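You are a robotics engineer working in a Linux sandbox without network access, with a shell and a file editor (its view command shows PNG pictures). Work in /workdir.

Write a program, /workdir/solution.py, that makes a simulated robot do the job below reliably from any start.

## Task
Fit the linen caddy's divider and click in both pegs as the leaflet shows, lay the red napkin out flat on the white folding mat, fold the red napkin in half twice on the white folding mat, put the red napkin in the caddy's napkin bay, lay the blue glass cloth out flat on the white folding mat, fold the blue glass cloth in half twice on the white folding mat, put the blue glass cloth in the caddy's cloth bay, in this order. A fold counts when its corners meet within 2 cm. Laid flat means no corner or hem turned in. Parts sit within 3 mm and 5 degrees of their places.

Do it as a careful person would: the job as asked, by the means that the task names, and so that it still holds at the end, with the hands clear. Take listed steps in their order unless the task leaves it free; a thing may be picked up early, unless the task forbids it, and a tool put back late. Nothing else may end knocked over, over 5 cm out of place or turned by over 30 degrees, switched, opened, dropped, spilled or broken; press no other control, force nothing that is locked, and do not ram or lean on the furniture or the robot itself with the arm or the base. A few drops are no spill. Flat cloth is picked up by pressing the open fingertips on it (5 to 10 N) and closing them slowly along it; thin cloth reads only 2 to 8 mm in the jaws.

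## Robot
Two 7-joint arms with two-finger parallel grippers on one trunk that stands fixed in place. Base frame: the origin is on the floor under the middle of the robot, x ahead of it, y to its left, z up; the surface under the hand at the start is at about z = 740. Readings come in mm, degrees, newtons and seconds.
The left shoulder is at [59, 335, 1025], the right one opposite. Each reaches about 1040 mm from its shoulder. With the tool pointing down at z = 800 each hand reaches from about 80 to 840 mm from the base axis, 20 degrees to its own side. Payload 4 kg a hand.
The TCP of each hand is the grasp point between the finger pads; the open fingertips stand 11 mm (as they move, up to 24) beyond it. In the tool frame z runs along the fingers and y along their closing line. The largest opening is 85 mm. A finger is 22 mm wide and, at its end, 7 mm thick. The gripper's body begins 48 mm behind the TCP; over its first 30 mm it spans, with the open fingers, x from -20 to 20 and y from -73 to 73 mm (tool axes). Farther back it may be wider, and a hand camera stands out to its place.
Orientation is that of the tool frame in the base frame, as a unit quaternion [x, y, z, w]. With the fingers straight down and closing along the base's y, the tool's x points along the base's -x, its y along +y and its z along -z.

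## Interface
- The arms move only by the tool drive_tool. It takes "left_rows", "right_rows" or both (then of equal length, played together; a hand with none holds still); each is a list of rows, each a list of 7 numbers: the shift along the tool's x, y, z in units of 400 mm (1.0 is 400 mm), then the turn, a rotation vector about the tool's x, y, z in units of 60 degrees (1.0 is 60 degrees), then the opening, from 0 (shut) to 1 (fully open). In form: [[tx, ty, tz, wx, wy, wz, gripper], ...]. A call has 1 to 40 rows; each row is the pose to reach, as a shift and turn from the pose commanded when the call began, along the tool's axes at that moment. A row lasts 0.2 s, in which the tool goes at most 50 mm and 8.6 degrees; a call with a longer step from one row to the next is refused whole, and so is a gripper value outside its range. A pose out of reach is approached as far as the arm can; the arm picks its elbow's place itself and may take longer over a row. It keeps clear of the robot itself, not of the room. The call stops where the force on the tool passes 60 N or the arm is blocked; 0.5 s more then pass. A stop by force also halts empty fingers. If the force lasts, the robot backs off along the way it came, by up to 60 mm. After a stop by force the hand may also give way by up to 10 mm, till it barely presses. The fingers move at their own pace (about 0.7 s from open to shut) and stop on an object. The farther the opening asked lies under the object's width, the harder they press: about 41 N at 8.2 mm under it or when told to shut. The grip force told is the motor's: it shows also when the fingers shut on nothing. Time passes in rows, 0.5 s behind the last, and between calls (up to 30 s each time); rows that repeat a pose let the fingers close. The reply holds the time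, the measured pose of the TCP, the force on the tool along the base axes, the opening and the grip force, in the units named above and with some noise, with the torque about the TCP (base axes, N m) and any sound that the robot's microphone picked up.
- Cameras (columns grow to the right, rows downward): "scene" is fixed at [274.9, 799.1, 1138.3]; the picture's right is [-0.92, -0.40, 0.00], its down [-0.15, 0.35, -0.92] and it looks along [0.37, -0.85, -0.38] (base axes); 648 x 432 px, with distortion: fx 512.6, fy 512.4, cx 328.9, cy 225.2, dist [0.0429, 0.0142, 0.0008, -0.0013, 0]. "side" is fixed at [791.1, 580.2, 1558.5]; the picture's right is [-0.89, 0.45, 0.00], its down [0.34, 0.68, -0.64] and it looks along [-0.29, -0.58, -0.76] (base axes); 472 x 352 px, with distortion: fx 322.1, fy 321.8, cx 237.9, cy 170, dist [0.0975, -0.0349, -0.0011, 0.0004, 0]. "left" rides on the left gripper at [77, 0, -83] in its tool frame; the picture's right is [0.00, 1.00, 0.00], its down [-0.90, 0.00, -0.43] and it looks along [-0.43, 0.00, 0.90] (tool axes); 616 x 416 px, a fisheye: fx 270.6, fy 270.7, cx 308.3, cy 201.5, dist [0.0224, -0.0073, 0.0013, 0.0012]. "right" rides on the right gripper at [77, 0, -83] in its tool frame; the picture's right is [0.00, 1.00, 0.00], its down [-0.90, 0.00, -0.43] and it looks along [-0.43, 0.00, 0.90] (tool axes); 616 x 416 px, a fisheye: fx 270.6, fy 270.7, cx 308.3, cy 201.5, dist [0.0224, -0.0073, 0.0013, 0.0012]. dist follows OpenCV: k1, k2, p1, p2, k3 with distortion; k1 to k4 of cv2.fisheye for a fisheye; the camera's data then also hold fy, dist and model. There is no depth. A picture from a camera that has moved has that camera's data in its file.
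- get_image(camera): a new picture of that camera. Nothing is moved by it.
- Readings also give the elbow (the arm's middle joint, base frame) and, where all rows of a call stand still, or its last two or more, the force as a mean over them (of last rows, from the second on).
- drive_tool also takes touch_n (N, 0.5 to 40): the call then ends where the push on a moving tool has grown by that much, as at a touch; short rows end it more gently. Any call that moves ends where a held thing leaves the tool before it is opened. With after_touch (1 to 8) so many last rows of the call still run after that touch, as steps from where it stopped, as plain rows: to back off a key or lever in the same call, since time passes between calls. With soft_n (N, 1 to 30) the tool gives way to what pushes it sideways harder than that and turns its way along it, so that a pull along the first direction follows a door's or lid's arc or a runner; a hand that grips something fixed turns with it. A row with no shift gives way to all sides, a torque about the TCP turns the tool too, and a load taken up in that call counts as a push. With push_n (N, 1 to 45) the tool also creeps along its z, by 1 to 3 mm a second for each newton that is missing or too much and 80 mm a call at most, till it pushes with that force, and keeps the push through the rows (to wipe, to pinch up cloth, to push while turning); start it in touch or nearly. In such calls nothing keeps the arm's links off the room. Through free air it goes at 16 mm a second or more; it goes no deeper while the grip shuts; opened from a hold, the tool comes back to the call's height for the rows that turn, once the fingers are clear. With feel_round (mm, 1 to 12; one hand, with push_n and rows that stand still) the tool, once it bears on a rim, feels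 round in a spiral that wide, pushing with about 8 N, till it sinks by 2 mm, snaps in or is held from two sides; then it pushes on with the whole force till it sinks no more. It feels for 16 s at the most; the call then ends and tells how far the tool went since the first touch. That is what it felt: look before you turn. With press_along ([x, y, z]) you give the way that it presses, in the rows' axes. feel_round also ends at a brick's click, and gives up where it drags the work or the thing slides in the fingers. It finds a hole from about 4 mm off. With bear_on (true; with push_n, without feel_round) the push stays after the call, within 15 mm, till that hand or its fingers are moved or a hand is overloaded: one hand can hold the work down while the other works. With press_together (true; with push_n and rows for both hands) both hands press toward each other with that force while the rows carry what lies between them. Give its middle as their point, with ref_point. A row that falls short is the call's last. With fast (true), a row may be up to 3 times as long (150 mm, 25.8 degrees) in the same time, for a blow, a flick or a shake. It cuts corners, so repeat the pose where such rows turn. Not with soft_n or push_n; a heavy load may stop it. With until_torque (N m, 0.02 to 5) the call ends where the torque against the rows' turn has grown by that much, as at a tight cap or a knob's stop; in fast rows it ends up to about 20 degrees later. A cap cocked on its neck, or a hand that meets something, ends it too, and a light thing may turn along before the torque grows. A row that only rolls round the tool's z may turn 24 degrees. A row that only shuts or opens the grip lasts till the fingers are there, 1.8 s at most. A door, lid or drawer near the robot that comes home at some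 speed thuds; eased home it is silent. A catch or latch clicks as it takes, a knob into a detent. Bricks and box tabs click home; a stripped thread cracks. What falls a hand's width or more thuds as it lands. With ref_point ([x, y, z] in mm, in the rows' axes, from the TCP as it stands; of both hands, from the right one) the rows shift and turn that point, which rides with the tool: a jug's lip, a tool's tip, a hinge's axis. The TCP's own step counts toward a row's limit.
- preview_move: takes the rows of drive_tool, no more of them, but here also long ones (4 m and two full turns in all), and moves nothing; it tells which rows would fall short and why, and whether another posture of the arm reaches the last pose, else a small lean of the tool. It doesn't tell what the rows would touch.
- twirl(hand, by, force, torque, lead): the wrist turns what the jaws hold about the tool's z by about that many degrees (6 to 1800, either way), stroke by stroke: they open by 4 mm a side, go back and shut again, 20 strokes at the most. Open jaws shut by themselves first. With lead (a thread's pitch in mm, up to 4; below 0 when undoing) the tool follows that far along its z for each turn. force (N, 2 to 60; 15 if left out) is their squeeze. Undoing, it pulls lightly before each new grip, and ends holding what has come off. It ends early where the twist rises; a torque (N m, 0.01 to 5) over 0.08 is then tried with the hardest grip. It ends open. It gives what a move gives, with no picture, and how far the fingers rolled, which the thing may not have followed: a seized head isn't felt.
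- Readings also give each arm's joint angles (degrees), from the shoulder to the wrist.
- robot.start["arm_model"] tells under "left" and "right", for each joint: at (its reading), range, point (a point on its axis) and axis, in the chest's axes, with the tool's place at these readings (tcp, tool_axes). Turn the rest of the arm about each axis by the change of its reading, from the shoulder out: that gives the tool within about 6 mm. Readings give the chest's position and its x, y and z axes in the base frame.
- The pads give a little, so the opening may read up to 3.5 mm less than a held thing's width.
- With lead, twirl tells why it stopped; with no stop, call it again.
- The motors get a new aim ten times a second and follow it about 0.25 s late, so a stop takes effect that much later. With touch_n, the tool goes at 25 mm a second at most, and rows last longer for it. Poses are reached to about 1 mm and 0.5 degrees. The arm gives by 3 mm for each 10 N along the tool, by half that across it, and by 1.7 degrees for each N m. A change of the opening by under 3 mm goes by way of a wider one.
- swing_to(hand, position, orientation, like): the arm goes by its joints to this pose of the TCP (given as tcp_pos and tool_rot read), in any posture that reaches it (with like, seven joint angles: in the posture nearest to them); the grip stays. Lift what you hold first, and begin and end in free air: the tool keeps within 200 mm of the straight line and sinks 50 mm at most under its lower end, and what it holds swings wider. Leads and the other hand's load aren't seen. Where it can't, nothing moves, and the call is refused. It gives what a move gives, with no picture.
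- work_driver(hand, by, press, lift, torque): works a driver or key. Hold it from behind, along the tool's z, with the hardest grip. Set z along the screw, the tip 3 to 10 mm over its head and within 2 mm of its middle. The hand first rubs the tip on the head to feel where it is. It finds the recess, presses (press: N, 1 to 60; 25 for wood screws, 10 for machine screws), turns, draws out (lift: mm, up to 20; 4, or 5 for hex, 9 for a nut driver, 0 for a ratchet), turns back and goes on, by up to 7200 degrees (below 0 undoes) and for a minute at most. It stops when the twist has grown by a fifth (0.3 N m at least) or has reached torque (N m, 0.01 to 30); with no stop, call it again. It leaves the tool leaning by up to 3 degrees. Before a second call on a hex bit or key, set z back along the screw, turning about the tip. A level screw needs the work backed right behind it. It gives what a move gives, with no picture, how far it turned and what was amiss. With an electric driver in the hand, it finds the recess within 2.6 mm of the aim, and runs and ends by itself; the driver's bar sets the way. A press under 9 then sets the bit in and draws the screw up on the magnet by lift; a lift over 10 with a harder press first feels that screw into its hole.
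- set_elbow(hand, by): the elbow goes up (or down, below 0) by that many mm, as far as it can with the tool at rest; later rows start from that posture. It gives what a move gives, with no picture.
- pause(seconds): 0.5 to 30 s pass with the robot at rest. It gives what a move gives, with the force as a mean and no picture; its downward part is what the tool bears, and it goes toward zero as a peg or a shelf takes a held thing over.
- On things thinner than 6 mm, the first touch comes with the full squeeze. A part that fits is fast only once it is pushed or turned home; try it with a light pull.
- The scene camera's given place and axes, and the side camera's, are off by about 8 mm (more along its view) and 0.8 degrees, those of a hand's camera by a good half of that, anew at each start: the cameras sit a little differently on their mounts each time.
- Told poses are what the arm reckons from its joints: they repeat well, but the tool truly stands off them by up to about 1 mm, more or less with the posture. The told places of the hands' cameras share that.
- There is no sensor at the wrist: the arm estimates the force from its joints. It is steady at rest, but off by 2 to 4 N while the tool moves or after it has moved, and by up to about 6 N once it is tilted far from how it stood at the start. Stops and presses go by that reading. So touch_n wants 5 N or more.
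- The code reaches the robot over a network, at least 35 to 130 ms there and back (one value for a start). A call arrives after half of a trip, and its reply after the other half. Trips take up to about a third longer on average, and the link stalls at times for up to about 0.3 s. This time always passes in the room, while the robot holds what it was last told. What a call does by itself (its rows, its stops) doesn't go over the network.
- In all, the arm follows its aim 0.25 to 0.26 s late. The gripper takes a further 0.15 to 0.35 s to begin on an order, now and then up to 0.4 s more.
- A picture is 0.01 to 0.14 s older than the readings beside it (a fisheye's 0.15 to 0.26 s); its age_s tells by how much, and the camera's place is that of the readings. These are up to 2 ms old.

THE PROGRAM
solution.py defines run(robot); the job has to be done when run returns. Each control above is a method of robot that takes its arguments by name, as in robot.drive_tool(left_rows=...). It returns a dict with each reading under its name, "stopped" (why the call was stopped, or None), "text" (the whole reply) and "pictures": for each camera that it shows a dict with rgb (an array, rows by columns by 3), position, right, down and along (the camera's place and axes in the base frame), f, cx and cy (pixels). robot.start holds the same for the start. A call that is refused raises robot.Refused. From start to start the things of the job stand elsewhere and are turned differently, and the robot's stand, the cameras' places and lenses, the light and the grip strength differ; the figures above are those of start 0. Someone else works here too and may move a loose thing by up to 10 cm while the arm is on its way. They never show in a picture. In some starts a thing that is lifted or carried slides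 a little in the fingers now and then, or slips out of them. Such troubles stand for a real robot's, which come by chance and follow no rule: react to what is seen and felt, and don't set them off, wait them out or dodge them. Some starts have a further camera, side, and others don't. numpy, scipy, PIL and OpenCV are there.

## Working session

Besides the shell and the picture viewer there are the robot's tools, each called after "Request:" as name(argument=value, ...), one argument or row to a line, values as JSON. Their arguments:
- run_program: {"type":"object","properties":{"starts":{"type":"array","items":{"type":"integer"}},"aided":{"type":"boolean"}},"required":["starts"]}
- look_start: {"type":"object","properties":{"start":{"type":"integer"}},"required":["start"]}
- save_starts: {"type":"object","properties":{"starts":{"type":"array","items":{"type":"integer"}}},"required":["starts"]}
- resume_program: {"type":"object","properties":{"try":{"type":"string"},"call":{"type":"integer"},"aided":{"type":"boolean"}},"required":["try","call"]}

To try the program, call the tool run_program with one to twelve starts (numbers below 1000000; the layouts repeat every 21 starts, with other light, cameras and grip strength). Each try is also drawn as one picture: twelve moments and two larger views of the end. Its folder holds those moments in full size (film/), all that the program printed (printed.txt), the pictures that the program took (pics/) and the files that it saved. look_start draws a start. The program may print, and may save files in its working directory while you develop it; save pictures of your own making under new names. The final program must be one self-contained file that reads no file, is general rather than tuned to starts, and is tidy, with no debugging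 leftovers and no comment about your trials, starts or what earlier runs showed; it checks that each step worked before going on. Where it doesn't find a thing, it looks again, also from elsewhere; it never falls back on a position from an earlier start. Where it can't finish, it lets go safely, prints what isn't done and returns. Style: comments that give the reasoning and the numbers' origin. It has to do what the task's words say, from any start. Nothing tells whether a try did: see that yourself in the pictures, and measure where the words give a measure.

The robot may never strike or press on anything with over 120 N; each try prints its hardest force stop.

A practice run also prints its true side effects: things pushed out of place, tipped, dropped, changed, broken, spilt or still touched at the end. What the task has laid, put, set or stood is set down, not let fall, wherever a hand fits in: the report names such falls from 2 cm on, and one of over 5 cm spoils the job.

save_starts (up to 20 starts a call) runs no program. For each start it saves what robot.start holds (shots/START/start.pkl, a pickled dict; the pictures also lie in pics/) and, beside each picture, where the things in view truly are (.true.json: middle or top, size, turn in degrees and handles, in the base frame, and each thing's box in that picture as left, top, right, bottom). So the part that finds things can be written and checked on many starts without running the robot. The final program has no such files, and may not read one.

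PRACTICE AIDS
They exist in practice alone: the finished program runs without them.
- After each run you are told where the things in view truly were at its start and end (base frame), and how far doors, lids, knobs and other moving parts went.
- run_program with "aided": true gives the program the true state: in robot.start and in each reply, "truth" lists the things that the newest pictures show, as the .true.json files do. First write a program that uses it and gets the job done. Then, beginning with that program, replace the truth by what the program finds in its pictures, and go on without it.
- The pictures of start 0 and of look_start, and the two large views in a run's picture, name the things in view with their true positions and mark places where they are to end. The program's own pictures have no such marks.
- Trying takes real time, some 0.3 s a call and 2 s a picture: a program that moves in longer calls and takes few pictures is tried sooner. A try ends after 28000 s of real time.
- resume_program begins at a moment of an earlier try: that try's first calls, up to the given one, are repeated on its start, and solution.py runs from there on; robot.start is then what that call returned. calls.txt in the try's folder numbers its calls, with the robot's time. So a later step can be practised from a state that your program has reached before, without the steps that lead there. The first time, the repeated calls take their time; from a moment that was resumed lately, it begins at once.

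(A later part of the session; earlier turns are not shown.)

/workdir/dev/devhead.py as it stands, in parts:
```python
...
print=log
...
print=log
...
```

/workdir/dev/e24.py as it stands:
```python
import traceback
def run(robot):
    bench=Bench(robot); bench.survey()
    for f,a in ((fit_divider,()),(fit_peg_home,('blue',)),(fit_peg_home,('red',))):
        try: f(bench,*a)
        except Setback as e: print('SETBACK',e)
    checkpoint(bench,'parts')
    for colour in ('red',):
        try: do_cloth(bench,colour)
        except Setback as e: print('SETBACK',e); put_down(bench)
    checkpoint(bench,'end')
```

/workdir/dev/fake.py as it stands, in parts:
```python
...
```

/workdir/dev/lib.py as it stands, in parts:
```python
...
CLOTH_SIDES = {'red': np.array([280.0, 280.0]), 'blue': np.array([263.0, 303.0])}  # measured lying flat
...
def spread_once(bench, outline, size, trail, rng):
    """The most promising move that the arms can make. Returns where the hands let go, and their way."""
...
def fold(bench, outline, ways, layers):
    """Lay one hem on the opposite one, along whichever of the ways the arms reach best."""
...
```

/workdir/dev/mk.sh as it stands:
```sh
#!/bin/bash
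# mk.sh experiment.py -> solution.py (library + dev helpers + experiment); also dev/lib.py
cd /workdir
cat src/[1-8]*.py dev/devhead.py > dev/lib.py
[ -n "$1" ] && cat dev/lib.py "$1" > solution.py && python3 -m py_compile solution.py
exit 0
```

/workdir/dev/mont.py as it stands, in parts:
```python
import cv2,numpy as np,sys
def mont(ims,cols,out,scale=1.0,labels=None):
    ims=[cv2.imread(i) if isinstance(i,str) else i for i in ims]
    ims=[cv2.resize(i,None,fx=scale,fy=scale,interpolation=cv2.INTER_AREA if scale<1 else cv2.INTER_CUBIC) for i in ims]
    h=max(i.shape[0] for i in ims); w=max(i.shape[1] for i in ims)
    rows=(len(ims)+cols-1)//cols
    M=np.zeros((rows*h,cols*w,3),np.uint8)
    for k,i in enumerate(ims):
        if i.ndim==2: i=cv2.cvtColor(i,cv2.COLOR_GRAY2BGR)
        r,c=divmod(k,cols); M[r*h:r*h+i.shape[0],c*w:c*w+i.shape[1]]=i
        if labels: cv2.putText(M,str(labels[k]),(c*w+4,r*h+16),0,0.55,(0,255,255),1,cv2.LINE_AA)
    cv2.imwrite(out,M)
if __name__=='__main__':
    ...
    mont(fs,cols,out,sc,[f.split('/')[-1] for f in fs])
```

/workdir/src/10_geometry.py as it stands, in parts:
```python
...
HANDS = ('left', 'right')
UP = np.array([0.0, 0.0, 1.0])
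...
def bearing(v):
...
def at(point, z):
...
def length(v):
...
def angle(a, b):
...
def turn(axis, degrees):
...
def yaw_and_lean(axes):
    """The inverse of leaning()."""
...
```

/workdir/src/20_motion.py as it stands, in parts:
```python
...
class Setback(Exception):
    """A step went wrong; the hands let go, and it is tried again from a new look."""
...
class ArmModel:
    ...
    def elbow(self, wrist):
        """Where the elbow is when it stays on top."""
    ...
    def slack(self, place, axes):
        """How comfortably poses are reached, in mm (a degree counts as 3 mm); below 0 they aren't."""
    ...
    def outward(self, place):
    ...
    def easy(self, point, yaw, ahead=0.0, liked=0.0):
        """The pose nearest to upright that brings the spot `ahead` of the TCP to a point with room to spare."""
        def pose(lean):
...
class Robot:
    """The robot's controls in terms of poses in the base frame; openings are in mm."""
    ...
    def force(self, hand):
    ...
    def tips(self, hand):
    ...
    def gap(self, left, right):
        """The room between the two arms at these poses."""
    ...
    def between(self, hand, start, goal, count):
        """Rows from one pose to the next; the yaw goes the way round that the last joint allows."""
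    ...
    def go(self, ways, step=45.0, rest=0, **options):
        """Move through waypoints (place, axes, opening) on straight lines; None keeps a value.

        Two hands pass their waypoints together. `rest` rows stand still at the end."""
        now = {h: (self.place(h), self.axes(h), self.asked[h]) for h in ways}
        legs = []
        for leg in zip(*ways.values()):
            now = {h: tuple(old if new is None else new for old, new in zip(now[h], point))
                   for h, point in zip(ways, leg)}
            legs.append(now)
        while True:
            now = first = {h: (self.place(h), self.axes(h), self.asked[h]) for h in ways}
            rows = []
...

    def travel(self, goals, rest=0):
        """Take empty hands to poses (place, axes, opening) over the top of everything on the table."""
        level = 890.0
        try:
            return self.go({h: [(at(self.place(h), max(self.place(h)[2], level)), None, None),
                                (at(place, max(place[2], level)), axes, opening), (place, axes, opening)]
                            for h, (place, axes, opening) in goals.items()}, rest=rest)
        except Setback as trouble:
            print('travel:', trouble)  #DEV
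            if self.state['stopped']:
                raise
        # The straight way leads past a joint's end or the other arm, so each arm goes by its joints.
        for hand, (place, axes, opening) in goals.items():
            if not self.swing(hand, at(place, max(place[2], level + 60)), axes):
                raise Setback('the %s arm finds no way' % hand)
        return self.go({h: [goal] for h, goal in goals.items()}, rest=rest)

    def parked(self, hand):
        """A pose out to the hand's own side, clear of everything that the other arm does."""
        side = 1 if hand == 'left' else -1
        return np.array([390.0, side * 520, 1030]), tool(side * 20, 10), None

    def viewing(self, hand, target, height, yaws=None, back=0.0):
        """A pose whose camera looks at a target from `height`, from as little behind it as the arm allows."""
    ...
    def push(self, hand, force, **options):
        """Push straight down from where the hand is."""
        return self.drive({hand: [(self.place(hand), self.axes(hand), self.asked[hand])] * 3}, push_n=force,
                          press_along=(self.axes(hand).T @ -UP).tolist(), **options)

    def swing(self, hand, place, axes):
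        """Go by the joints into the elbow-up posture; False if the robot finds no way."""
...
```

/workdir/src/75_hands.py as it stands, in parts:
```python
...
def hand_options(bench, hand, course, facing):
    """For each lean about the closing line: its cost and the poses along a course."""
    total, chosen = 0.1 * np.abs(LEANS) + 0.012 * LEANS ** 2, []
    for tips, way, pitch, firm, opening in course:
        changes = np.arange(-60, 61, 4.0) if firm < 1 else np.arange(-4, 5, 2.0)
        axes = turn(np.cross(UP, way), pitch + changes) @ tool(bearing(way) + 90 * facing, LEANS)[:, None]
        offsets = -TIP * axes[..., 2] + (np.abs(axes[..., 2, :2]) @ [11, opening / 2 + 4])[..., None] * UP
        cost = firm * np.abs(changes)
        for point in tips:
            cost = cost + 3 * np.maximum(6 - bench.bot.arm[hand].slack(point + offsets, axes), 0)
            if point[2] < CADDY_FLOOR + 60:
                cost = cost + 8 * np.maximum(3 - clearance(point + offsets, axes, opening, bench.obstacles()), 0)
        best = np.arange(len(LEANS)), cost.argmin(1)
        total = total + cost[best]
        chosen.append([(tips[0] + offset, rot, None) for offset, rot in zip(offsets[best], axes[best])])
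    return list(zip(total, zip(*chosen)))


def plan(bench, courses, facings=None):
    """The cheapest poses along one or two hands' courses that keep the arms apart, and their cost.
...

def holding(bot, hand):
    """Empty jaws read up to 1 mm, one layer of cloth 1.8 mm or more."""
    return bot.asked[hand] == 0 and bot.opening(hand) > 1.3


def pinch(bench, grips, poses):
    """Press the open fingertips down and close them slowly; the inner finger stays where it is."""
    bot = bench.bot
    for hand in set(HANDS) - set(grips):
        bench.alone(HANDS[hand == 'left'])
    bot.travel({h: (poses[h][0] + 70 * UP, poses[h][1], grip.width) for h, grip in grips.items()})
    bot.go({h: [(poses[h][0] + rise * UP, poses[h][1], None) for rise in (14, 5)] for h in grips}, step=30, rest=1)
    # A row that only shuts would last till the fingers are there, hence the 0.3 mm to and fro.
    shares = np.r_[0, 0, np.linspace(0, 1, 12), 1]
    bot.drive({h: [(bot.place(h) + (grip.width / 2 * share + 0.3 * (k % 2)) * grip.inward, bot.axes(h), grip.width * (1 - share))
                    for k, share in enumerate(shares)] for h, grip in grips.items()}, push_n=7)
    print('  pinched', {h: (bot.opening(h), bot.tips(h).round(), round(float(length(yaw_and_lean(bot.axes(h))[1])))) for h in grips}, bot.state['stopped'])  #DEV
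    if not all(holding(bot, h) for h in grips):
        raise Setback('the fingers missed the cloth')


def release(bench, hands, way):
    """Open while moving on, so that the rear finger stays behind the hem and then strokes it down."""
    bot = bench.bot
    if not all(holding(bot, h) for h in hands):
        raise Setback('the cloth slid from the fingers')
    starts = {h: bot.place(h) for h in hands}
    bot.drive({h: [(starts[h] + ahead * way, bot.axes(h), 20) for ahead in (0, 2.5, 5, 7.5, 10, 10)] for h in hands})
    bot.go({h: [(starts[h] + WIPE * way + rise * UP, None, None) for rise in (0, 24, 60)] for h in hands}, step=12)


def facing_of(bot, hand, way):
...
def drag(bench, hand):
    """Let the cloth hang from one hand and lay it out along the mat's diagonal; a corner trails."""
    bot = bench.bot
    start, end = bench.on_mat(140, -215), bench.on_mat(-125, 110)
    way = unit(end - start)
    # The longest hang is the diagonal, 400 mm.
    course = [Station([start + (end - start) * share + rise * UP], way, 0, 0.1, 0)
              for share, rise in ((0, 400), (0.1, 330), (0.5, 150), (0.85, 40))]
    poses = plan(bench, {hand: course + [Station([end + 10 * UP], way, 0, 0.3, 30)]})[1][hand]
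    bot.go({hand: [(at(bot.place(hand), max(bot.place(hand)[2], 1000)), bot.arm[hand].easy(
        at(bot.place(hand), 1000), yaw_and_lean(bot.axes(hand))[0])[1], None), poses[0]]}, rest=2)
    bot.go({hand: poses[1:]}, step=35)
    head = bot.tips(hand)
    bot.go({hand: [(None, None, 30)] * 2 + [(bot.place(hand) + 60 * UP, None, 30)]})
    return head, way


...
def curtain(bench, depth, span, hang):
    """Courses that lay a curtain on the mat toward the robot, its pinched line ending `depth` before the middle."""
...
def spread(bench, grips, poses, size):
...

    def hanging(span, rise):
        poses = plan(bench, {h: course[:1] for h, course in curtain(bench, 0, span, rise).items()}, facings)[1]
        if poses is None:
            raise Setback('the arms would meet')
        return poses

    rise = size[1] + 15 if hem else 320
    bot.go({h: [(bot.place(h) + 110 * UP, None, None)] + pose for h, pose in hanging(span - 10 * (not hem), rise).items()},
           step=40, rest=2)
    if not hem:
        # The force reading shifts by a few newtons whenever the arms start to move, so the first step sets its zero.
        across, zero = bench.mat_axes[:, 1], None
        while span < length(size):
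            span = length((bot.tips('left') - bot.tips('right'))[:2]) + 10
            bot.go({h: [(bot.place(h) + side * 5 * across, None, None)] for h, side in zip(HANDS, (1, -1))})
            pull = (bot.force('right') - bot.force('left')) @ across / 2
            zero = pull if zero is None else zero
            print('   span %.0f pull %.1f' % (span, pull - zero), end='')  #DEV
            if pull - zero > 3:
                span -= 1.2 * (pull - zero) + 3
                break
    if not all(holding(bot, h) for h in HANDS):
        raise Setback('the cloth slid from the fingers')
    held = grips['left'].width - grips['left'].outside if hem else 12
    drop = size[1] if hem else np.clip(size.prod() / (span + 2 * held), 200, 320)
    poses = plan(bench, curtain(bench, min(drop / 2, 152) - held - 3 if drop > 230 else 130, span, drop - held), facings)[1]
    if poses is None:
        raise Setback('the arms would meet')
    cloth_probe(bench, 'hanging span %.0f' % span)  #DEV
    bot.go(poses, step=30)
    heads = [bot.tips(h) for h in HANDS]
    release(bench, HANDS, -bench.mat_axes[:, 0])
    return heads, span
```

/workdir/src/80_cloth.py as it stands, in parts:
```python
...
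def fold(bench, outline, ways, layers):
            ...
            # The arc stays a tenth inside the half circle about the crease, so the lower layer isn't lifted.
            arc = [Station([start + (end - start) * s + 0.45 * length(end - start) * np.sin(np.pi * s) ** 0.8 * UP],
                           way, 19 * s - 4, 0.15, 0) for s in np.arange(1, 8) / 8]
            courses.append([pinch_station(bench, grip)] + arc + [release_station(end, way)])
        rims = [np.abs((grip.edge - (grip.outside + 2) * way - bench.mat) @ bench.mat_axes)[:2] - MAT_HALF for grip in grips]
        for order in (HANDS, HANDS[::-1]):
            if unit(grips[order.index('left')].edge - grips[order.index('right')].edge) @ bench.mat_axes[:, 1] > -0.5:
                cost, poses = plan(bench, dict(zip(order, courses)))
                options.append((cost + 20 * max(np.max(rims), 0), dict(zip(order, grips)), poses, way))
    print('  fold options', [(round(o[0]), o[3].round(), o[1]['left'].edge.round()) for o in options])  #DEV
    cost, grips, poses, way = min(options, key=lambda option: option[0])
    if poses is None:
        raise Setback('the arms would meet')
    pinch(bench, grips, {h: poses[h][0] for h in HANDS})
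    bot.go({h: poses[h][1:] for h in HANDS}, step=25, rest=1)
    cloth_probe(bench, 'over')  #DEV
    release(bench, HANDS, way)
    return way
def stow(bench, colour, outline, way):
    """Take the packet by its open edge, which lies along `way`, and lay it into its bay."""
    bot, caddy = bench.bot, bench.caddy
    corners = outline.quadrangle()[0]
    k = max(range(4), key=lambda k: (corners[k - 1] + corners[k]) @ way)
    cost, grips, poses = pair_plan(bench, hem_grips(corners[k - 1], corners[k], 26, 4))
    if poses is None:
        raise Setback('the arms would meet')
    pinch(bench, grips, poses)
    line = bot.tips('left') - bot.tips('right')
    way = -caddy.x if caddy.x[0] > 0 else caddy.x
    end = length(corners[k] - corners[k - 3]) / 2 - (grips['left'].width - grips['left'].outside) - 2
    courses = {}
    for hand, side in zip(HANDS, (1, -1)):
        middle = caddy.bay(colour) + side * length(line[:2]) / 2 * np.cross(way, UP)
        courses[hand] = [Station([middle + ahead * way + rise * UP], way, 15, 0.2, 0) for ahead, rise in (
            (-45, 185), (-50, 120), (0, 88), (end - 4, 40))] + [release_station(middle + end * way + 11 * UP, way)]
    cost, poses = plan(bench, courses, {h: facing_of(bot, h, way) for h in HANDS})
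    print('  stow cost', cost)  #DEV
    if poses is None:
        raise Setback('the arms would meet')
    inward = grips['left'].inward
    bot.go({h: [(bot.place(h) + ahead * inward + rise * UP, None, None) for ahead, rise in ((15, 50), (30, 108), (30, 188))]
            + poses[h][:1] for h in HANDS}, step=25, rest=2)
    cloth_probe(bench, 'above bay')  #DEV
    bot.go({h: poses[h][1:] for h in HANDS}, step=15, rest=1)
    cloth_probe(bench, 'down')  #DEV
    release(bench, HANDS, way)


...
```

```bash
            p,R=np.array(s.st[h+'_tcp_pos']),Rotation.from_quat(s.st[h+'_tool_rot']).as_matrix()
            if rows is None: P[h]=[(p,R)]*40; continue
            P[h]=[(p+R@np.array(r[:3])*400,R@Rotation.from_rotvec(np.radians(np.array(r[3:6])*60)).as_matrix()) for r in rows]
            s.st[h+'_tcp_pos']=P[h][-1][0].tolist(); s.st[h+'_tool_rot']=Rotation.from_matrix(P[h][-1][1]).as_quat().tolist(); s.st[h+'_opening']=max(rows[-1][6]*85,2)
        sl=min(s.bot.arm[h].slack(*q) for h in P for q in P[h]); g=min(s.bot.gap(a,b) for a,b in zip(P['left'],P['right']))
        s.worst=(min(s.worst[0],sl),min(s.worst[1],g)); s.st['time_s']+=0.5+0.2*len(left_rows or right_rows)
        return dict(s.st,stopped=None)
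def fake(start):
    api=Api(start); b=Bench(api); api.bot=b.bot; t=true_things(start)
    b.mat=np.array(t['white folding mat']['top']); b.mat_axes=np.eye(3)
    b.caddy=Caddy(b.mat+[-61,399.2,38],b.mat+[139,399.2,38]); h=b.mat+[207,0,0]
    b.holder=[(h-[0,75,0],h+[0,75,0],35,HOLDER_TOP)]; b.colour='red'
    home(b); return b,api
def home(b):
    api=b.bot.api
    for h,pose in (('left',b.bot.parked('left')),('right',b.bot.viewing('right',b.mat,330))):
        api.st[h+'_tcp_pos']=pose[0].tolist(); api.st[h+'_tool_rot']=Rotation.from_matrix(pose[1]).as_quat().tolist()
    b.bot.state.update(api.st); api.worst=(1e9,1e9)
def rect(b,x0,x1,y0,y1):
    c=[b.on_mat(*p,744) for p in ((x0,y0),(x1,y0),(x1,y1),(x0,y1))]
    return Outline(np.concatenate([np.linspace(c[k-1],c[k],100,endpoint=False) for k in range(4)]),True)
E
dev/mk.sh dev/e24.py; cat > dev/t1.py <<'E'
from fake import *
import time
lib.mark=lambda *a:None
x,y=np.eye(3)[:2]
for s in (0,1,5,10,11,16,19):
    b,api=fake(s); print('==',s,b.mat)
    def rep(tag):
        b.bot.travel({'right':b.bot.viewing('right',b.mat,330),'left':b.bot.parked('left')})
        print(tag,np.round(api.worst),'%.1f s'%(time.process_time()-t0)); home(b)
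    t0=time.process_time(); w=fold(b,rect(b,-140,140,-140,140),(y,-y),1); rep('fold1')
    Y=(0,140) if w[1]>0 else (-140,0)
    t0=time.process_time(); w=fold(b,rect(b,-140,140,*Y),(x,-x),2); rep('fold2')
    X=(0,140) if w[0]>0 else (-140,0)
    for c in ('red','blue'):
        t0=time.process_time(); stow(b,c,rect(b,*X,*Y),w); rep('stow')
    t0=time.process_time(); spread_once(b,rect(b,-140,140,-140,140),CLOTH_SIDES['red'],None,np.random.default_rng(0)); rep('relay')
E
cd dev; python3 t1.py 2>&1 | sed 's/array//g; s/np.float64//g'
```

```text
== 0 [498. -35. 742.]
  fold options [(10, ([0., 1., 0.]), ([ 403., -175.,  744.])), (33, ([0., 1., 0.]), ([ 593., -175.,  744.])), (18, ([ 0., -1.,  0.]), ([593., 105., 744.])), (1, ([ 0., -1.,  0.]), ([403., 105., 744.]))]
  pinched {'right': (2.0, ([593.,  73., 749.]), 4), 'left': (2.0, ([403.,  73., 749.]), 6)} None
fold1 [ 9. 16.] 0.9 s
  fold options [(7, ([ 1.,  0., -0.]), ([358., -63., 744.])), (20, ([-1.,  0.,  0.]), ([638., -63., 744.]))]
  pinched {'left': (2.0, ([395., -63., 753.]), 20), 'right': (2.0, ([ 395., -147.,  749.]), 4)} None
fold2 [-7. 36.] 0.5 s
  pinched {'left': (2.0, ([596., -61., 750.]), 9), 'right': (2.0, ([ 596., -149.,  750.]), 9)} None
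  stow cost 17.12
stow [ 7. 32.] 0.2 s
  pinched {'left': (2.0, ([596., -61., 750.]), 9), 'right': (2.0, ([ 596., -149.,  750.]), 9)} None
  stow cost 18.33256326524299
stow [ 6. 32.] 0.2 s
  pinched {'left': (2.0, ([390.,  65., 749.]), 4), 'right': (2.0, ([ 390., -135.,  749.]), 4)} None
relay [-52.  81.] 0.2 s
== 1 [ 398. -135.  742.]
  fold options [(1, ([0., 1., 0.]), ([ 303., -275.,  744.])), (66, ([0., 1., 0.]), ([ 493., -275.,  744.])), (22, ([ 0., -1.,  0.]), ([493.,   5., 744.])), (4, ([ 0., -1.,  0.]), ([303.,   5., 744.]))]
  pinched {'left': (2.0, ([ 303., -243.,  749.]), 6), 'right': (2.0, ([ 493., -243.,  749.]), 6)} None
fold1 [23. 22.] 0.9 s
  fold options [(34, ([ 1.,  0., -0.]), ([258., -23., 744.])), (24, ([-1.,  0.,  0.]), ([538., -23., 744.]))]
  pinched {'right': (2.0, ([ 501., -107.,  750.]), 9), 'left': (2.0, ([501., -23., 750.]), 9)} None
fold2 [-59.  28.] 0.5 s
  pinched {'left': (2.0, ([300., -21., 751.]), 24), 'right': (2.0, ([ 300., -109.,  749.]), 4)} None
  stow cost 34.72
stow [ 9. 32.] 0.2 s
  pinched {'left': (2.0, ([300., -21., 751.]), 24), 'right': (2.0, ([ 300., -109.,  749.]), 4)} None
  stow cost 16.32
stow [ 7. 32.] 0.2 s
  pinched {'left': (2.0, ([290., -35., 749.]), 4), 'right': (2.0, ([ 290., -235.,  749.]), 8)} None
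relay [ 4. 37.] 0.2 s
== 5 [ 548. -185.  742.]
  fold options [(16, ([0., 1., 0.]), ([ 453., -325.,  744.])), (357, ([0., 1., 0.]), ([ 643., -325.,  744.])), (57, ([ 0., -1.,  0.]), ([643., -45., 744.])), (20, ([ 0., -1.,  0.]), ([453., -45., 744.]))]
  pinched {'left': (2.0, ([ 453., -293.,  753.]), 24), 'right': (2.0, ([ 643., -293.,  749.]), 6)} None
fold1 [-1. -1.] 1.0 s
  fold options [(19, ([ 1.,  0., -0.]), ([408., -73., 744.])), (16, ([-1.,  0.,  0.]), ([688., -73., 744.]))]
  pinched {'right': (2.0, ([ 651., -157.,  753.]), 20), 'left': (2.0, ([651., -73., 751.]), 13)} None
fold2 [-12.  62.] 0.5 s
  pinched {'left': (2.0, ([450., -71., 750.]), 9), 'right': (2.0, ([ 450., -159.,  750.]), 9)} None
  stow cost 17.12
stow [10. 32.] 0.2 s
  pinched {'left': (2.0, ([450., -71., 750.]), 9), 'right': (2.0, ([ 450., -159.,  750.]), 9)} None
  stow cost 15.936
stow [11. 32.] 0.2 s
  pinched {'left': (2.0, ([440., -85., 749.]), 4), 'right': (2.0, ([ 440., -285.,  749.]), 4)} None
relay [  7. 104.] 0.2 s
== 10 [598. -85. 742.]
  fold options [(30, ([0., 1., 0.]), ([ 503., -225.,  744.])), (214, ([0., 1., 0.]), ([ 693., -225.,  744.])), (49, ([ 0., -1.,  0.]), ([693.,  55., 744.])), (14, ([ 0., -1.,  0.]), ([503.,  55., 744.]))]
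  pinched {'right': (2.0, ([693.,  23., 750.]), 9), 'left': (2.0, ([503.,  23., 754.]), 28)} None
fold1 [-2. 14.] 1.0 s
  fold options [(38, ([ 1.,  0., -0.]), ([ 458., -113.,  744.])), (30, ([-1.,  0.,  0.]), ([ 738., -113.,  744.]))]
  pinched {'right': (2.0, ([ 701., -197.,  750.]), 6), 'left': (2.0, ([ 701., -113.,  756.]), 40)} None
fold2 [ 0. 63.] 0.5 s
  pinched {'left': (2.0, ([ 500., -111.,  750.]), 9), 'right': (2.0, ([ 500., -199.,  750.]), 9)} None
  stow cost 15.936
stow [ 7. 32.] 0.2 s
  pinched {'left': (2.0, ([ 500., -111.,  750.]), 9), 'right': (2.0, ([ 500., -199.,  750.]), 9)} None
  stow cost 24.457496604361403
stow [ 7. 32.] 0.2 s
  pinched {'left': (2.0, ([490.,  15., 749.]), 4), 'right': (2.0, ([ 490., -185.,  749.]), 4)} None
relay [  8. 104.] 0.2 s
== 11 [598. -35. 742.]
  fold options [(37, ([0., 1., 0.]), ([ 503., -175.,  744.])), (55, ([0., 1., 0.]), ([ 693., -175.,  744.])), (48, ([ 0., -1.,  0.]), ([693., 105., 744.])), (24, ([ 0., -1.,  0.]), ([503., 105., 744.]))]
  pinched {'right': (2.0, ([693.,  73., 751.]), 13), 'left': (2.0, ([503.,  73., 753.]), 28)} None
fold1 [-12.  34.] 0.9 s
  fold options [(34, ([ 1.,  0., -0.]), ([458., -63., 744.])), (22, ([-1.,  0.,  0.]), ([738., -63., 744.]))]
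  pinched {'right': (2.0, ([ 701., -147.,  749.]), 4), 'left': (2.0, ([701., -63., 755.]), 32)} None
fold2 [-5. 60.] 0.4 s
  pinched {'left': (2.0, ([500., -61., 750.]), 9), 'right': (2.0, ([ 500., -149.,  750.]), 9)} None
  stow cost 15.936
stow [12. 32.] 0.2 s
  pinched {'left': (2.0, ([500., -61., 750.]), 9), 'right': (2.0, ([ 500., -149.,  750.]), 9)} None
  stow cost 38.366107884217776
stow [ 8. 32.] 0.2 s
  pinched {'left': (2.0, ([490.,  65., 749.]), 4), 'right': (2.0, ([ 490., -135.,  749.]), 4)} None
relay [  8. 104.] 0.2 s
== 16 [447.  15. 742.]
  fold options [(10, ([0., 1., 0.]), ([ 352., -125.,  744.])), (0, ([0., 1., 0.]), ([ 542., -125.,  744.])), (3, ([ 0., -1.,  0.]), ([542., 155., 744.])), (0, ([ 0., -1.,  0.]), ([352., 155., 744.]))]
  pinched {'right': (2.0, ([352., -93., 749.]), 4), 'left': (2.0, ([542., -93., 749.]), 4)} None
fold1 [13. 21.] 0.8 s
  fold options [(10, ([ 1.,  0., -0.]), ([307., 127., 744.])), (23, ([-1.,  0.,  0.]), ([587., 127., 744.]))]
  pinched {'left': (2.0, ([344., 127., 750.]), 6), 'right': (2.0, ([344.,  43., 753.]), 24)} None
fold2 [ 7. 36.] 0.5 s
  pinched {'left': (2.0, ([545., 129., 750.]), 9), 'right': (2.0, ([545.,  41., 750.]), 9)} None
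  stow cost 25.872
stow [ 7. 32.] 0.2 s
  pinched {'left': (2.0, ([545., 129., 750.]), 9), 'right': (2.0, ([545.,  41., 750.]), 9)} None
  stow cost 18.272
stow [10. 32.] 0.2 s
  pinched {'left': (2.0, ([339., 115., 749.]), 6), 'right': (2.0, ([339., -85., 749.]), 4)} None
relay [-58.  81.] 0.1 s
== 19 [448. -85. 742.]
  fold options [(0, ([0., 1., 0.]), ([ 353., -225.,  744.])), (43, ([0., 1., 0.]), ([ 543., -225.,  744.])), (16, ([ 0., -1.,  0.]), ([543.,  55., 744.])), (0, ([ 0., -1.,  0.]), ([353.,  55., 744.]))]
  pinched {'left': (2.0, ([ 353., -193.,  749.]), 4), 'right': (2.0, ([ 543., -193.,  749.]), 4)} None
fold1 [16. 19.] 0.8 s
  fold options [(7, ([ 1.,  0., -0.]), ([308.,  27., 744.])), (21, ([-1.,  0.,  0.]), ([588.,  27., 744.]))]
  pinched {'left': (2.0, ([345.,  27., 749.]), 4), 'right': (2.0, ([345., -57., 753.]), 20)} None
fold2 [ 8. 36.] 0.4 s
  pinched {'left': (2.0, ([546.,  29., 750.]), 9), 'right': (2.0, ([546., -59., 750.]), 9)} None
  stow cost 27.072000000000003
stow [ 9. 32.] 0.2 s
  pinched {'left': (2.0, ([546.,  29., 750.]), 9), 'right': (2.0, ([546., -59., 750.]), 9)} None
  stow cost 15.936
stow [22. 32.] 0.2 s
  pinched {'left': (2.0, ([340.,  15., 749.]), 4), 'right': (2.0, ([ 340., -185.,  750.]), 9)} None
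relay [-58.  36.] 0.1 s
```

```bash
cd /workdir; python3 - <<'E'
p='src/20_motion.py'; s=open(p).read()
a=s.index('    def travel'); b=s.index('    def parked')
s=s[:a]+'''    def pose(self, hand):
        return self.place(hand), self.axes(hand), self.asked[hand]

    def route(self, hand, goal, level):
        """Waypoints up to a level, across and down to a goal, leaned as little as the arm's reach demands."""
        arm, start = self.arm[hand], self.pose(hand)
        goal = tuple(old if new is None else new for old, new in zip(start, goal))
        first, last = ((at(place, max(place[2], level)), axes, opening) for place, axes, opening in (start, goal))
        leans, points = np.arange(-48, 49, 4.0), []
        for place, axes, opening in [first] + self.between(hand, first, last, 5):
            turned = turn(np.cross(arm.outward(place), UP), leans) @ axes
            points.append((place, turned[np.argmax(np.minimum(arm.slack(place, turned), 4) - 0.2 * np.abs(leans))], opening))
        return points + [goal]

    def travel(self, goals, rest=0, level=880.0):
        """Take hands to poses (place, axes, opening) over the top of everything on the table."""
        routes = {h: self.route(h, goal, level) for h, goal in goals.items()}
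        orders = [[tuple(routes)]] + [[HANDS[:1], HANDS[1:]], [HANDS[1:], HANDS[:1]]] * (len(routes) == 2)

        def room(order):
            now, least = {h: self.pose(h) for h in HANDS}, 35
            for hands, k in itertools.product(order, range(7)):
                now.update({h: routes[h][k] for h in hands})
                least = min(least, self.gap(now['left'], now['right']))
            return least

        try:
            for hands in max(orders, key=room):
                self.go({h: routes[h] for h in hands}, rest=rest)
            return
        except Setback as trouble:
            print('travel:', trouble)  #DEV
            if self.state['stopped']:
                raise
        # The straight way leads past a joint's end or the other arm, so each arm goes by its joints.
        for hand, route in routes.items():
            if not self.swing(hand, at(route[-2][0], max(route[-2][0][2], level + 60)), route[-2][1]):
                raise Setback('the %s arm finds no way' % hand)
        self.go({h: route[-1:] for h, route in routes.items()}, rest=rest)

'''+s[b:]
s=s.replace("{h: (self.place(h), self.axes(h), self.asked[h]) for h in ways}","{h: self.pose(h) for h in ways}")
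s=s.replace("[(self.place(hand), self.axes(hand), self.asked[hand])] * 3","[self.pose(hand)] * 3")
open(p,'w').write(s)
p='src/75_hands.py'; s=open(p).read()
s=s.replace("poses[h][0] + 70 * UP","poses[h][0] + 35 * UP").replace("for rise in (0, 24, 60)]","for rise in (0, 30)]")
s=s.replace('''    bot.go({hand: [(at(bot.place(hand), max(bot.place(hand)[2], 1000)), bot.arm[hand].easy(
        at(bot.place(hand), 1000), yaw_and_lean(bot.axes(hand))[0])[1], None), poses[0]]}, rest=2)
''','''    bot.go({hand: bot.route(hand, poses[0], 1000)}, rest=2)
''')
s=s.replace('''    bot.go({h: [(bot.place(h) + 110 * UP, None, None)] + pose for h, pose in hanging(span - 10 * (not hem), rise).items()},
           step=40, rest=2)''','''    bot.go({h: bot.route(h, poses[0], 870) for h, poses in hanging(span - 10 * (not hem), rise).items()}, step=40, rest=2)''')
s=s.replace('''    def hanging(span, rise):
        poses = plan(bench, {h: course[:1] for h, course in curtain(bench, 0, span, rise).items()}, facings)[1]
        if poses is None:
            raise Setback('the arms would meet')
        return poses

    rise = size[1] + 15 if hem else 320
    bot.go({h: bot.route(h, poses[0], 870) for h, poses in hanging(span - 10 * (not hem), rise).items()}, step=40, rest=2)''','''    courses = curtain(bench, 0, span - 10 * (not hem), size[1] - 20 if hem else 300)
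    poses = planned(bench, {h: course[:1] for h, course in courses.items()}, facings)
    bot.go({h: bot.route(h, poses[h][0], 870) for h in HANDS}, step=40, rest=2)''')
s=s.replace('''    poses = plan(bench, curtain(bench, min(drop / 2, 152) - held - 3 if drop > 230 else 130, span, drop - held), facings)[1]
    if poses is None:
        raise Setback('the arms would meet')
''','''    poses = planned(bench, curtain(bench, min(drop / 2, 152) - held - 3 if drop > 230 else 130, span, drop - held), facings)
''')
s=s.replace('''def holding(bot, hand):''','''def planned(bench, courses, facings=None):
    cost, poses = plan(bench, courses, facings)
    print('  plan cost %.0f' % cost)  #DEV
    if poses is None:
        raise Setback('the arms would meet')
    return poses


def holding(bot, hand):''')
open(p,'w').write(s)
p='src/80_cloth.py'; s=open(p).read()
s=s.replace('''    cost, poses = plan(bench, courses, {h: facing_of(bot, h, way) for h in HANDS})
    print('  stow cost', cost)  #DEV
    if poses is None:
        raise Setback('the arms would meet')
    inward = grips['left'].inward
    bot.go({h: [(bot.place(h) + ahead * inward + rise * UP, None, None) for ahead, rise in ((15, 50), (30, 108), (30, 188))]
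            + poses[h][:1] for h in HANDS}, step=25, rest=2)
''','''    poses = planned(bench, courses, {h: facing_of(bot, h, way) for h in HANDS})
    bot.go({h: [(bot.place(h) + 15 * grips[h].inward + 50 * UP, None, None)] for h in HANDS}, step=25)
    bot.go({h: bot.route(h, poses[h][0], 950) for h in HANDS}, step=25, rest=2)
''')
s=s.replace("options.append((cost + 20 * max(np.max(rims), 0),","options.append((cost + 20 * max(np.max(rims), 0) + 0.1 * abs(goals[0].edge[1] - 70 * way[1]),")
s=s.replace("    print('  fold options', [(round(o[0]), o[3].round(), o[1]['left'].edge.round()) for o in options])  #DEV","    print('  fold options', [(np.round(o[0]).item(), round(bearing(o[3]))) for o in options])  #DEV")
open(p,'w').write(s)
p='src/75_hands.py'; s=open(p).read()
s=s.replace("{h: (bot.opening(h), bot.tips(h).round(), round(float(length(yaw_and_lean(bot.axes(h))[1])))) for h in grips}","{h[0]: (bot.opening(h), round(float(length(yaw_and_lean(bot.axes(h))[1]))), round(bot.force(h)[2].item())) for h in grips}")
open(p,'w').write(s)
E
dev/mk.sh dev/e24.py; cd dev; python3 t1.py 2>&1 | grep -v '^  '
```

```text
== 0 [498. -35. 742.]
fold1 [12. 21.] 0.9 s
fold2 [ 4. 36.] 0.5 s
stow [ 7. 32.] 0.2 s
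stow [ 6. 32.] 0.2 s
relay [-35.  63.] 0.2 s
== 1 [ 398. -135.  742.]
fold1 [23. 25.] 0.9 s
fold2 [-45.  28.] 0.5 s
stow [ 9. 32.] 0.2 s
stow [ 7. 32.] 0.2 s
relay [ 4. 37.] 0.2 s
== 5 [ 548. -185.  742.]
fold1 [11. 13.] 1.0 s
fold2 [ 3. 28.] 0.5 s
stow [ 6. 32.] 0.2 s
stow [ 6. 32.] 0.2 s
relay [  7. 104.] 0.2 s
== 10 [598. -85. 742.]
fold1 [12. 17.] 0.9 s
fold2 [10. 36.] 0.4 s
stow [ 4. 32.] 0.2 s
stow [ 4. 40.] 0.2 s
relay [  7. 104.] 0.2 s
== 11 [598. -35. 742.]
fold1 [ 3. 37.] 0.9 s
fold2 [ 8. 60.] 0.5 s
stow [12. 32.] 0.2 s
stow [ 8. 32.] 0.2 s
relay [  8. 104.] 0.2 s
== 16 [447.  15. 742.]
fold1 [15. 25.] 0.8 s
fold2 [ 4. 36.] 0.5 s
stow [ 7. 32.] 0.2 s
stow [10. 32.] 0.2 s
relay [-52.  81.] 0.2 s
== 19 [448. -85. 742.]
fold1 [16. 22.] 0.9 s
fold2 [ 8. 36.] 0.5 s
stow [ 9. 32.] 0.2 s
stow [22. 32.] 0.2 s
relay [-50.  36.] 0.2 s
```

```bash
cd /workdir/dev; cat > t2.py <<'E'
from fake import *
lib.mark=lambda *a:None
x,y=np.eye(3)[:2]
old=Robot.drive
def drive(self,paths,**k):
    for h,P in paths.items():
        for i,(p,R,g) in enumerate(P):
            sl=self.arm[h].slack(p,R)
            if sl<-15:
                a=self.arm[h]; w=p-a.hand*R[:,2]; f=w-a.elbow(w); hinge=np.cross(R[:,2],f)
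                print(h,i,len(P),p.round(),yaw_and_lean(R),'slack',round(sl),'span',length(w-a.shoulder).round(),'bend',angle(f,R[:,2]).round(),'roll',angle(hinge,R[:,1]).round(),'twist',angle(hinge,np.cross(w-a.shoulder,UP)).round())
    return old(self,paths,**k)
Robot.drive=drive
b,api=fake(0); spread_once(b,rect(b,-140,140,-140,140),CLOTH_SIDES['red'],None,np.random.default_rng(0)); print('-'); b.bot.travel({'right':b.bot.viewing('right',b.mat,330),'left':b.bot.parked('left')})
b,api=fake(1); fold(b,rect(b,-140,140,0,140),(x,-x),2); print('-'); b.bot.travel({'right':b.bot.viewing('right',b.mat,330),'left':b.bot.parked('left')})
E
python3 t2.py; python3 -c "
import pickle; d=pickle.load(open('/workdir/shots/0/start.pkl','rb')); print(d['arm_model']['left']['range'])"
```

```text
  pinched {'l': (2.0, 4, 0), 'r': (2.0, 4, 0)} None
  plan cost 0
  plan cost 7
left 14 16 [402.  63. 790.] (90.00000000018005, array([14.3,  0. ,  0. ])) slack -17 span 382.0 bend 19.0 roll 166.0 twist 33.0
right 14 16 [ 402. -135.  791.] (-90.50466141144281, array([14.3, -4.1,  0. ])) slack -30 span 349.0 bend 18.0 roll 170.0 twist 43.0
-
left 0 18 [343.  63. 842.] (89.31779667527107, array([14.7,  4. ,  0. ])) slack -25 span 373.0 bend 31.0 roll 168.0 twist 29.0
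right 0 22 [ 343. -135.  843.] (-90.17594860140993, array([15.7, -6.2,  0. ])) slack -35 span 324.0 bend 27.0 roll 172.0 twist 37.0
  fold options [(36.0, 0), (35.0, 180)]
  pinched {'r': (2.0, 9, 0), 'l': (2.0, 9, 0)} None
left 14 17 [305. -20. 799.] (89.02744323078866, array([13.7, -8.1,  0. ])) slack -45 span 359.0 bend 13.0 roll 175.0 twist 37.0
-
left 2 18 [258.  16. 890.] (84.3834403227317, array([19.5, -9.7,  0. ])) slack -33 span 318.0 bend 24.0 roll 171.0 twist 39.0
left 3 18 [267.  52. 900.] (79.65537661099877, array([18.3, -7.7,  0. ])) slack -34 span 310.0 bend 26.0 roll 171.0 twist 31.0
[[-175.0, 175.0], [-126.0, 126.0], [-175.0, 175.0], [2.0, 145.0], [-175.0, 175.0], [-117.0, 117.0], [-175.0, 175.0]]
```

```bash
cd /workdir; python3 - <<'E'
p='src/75_hands.py'; s=open(p).read()
s=s.replace("cost = cost + 3 * np.maximum(6 - bench.bot.arm[hand].slack(point + offsets, axes), 0)","cost = cost + np.interp(bench.bot.arm[hand].slack(point + offsets, axes), (-300, 6, 60), (900, 1, 0))")
open(p,'w').write(s)
E
dev/mk.sh dev/e24.py; cat > dev/looks.sh <<'E'
#!/bin/bash
# looks.sh RUNDIR... : montage of look sketches -> view/a.png
cd /workdir; python3 dev/mont.py view/a.png ${COLS:-5} ${SC:-0.62} $(for d in "$@"; do ls runs/$d/look*.jpg; done)
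E
chmod +x dev/looks.sh
```

```text
(no output)
```

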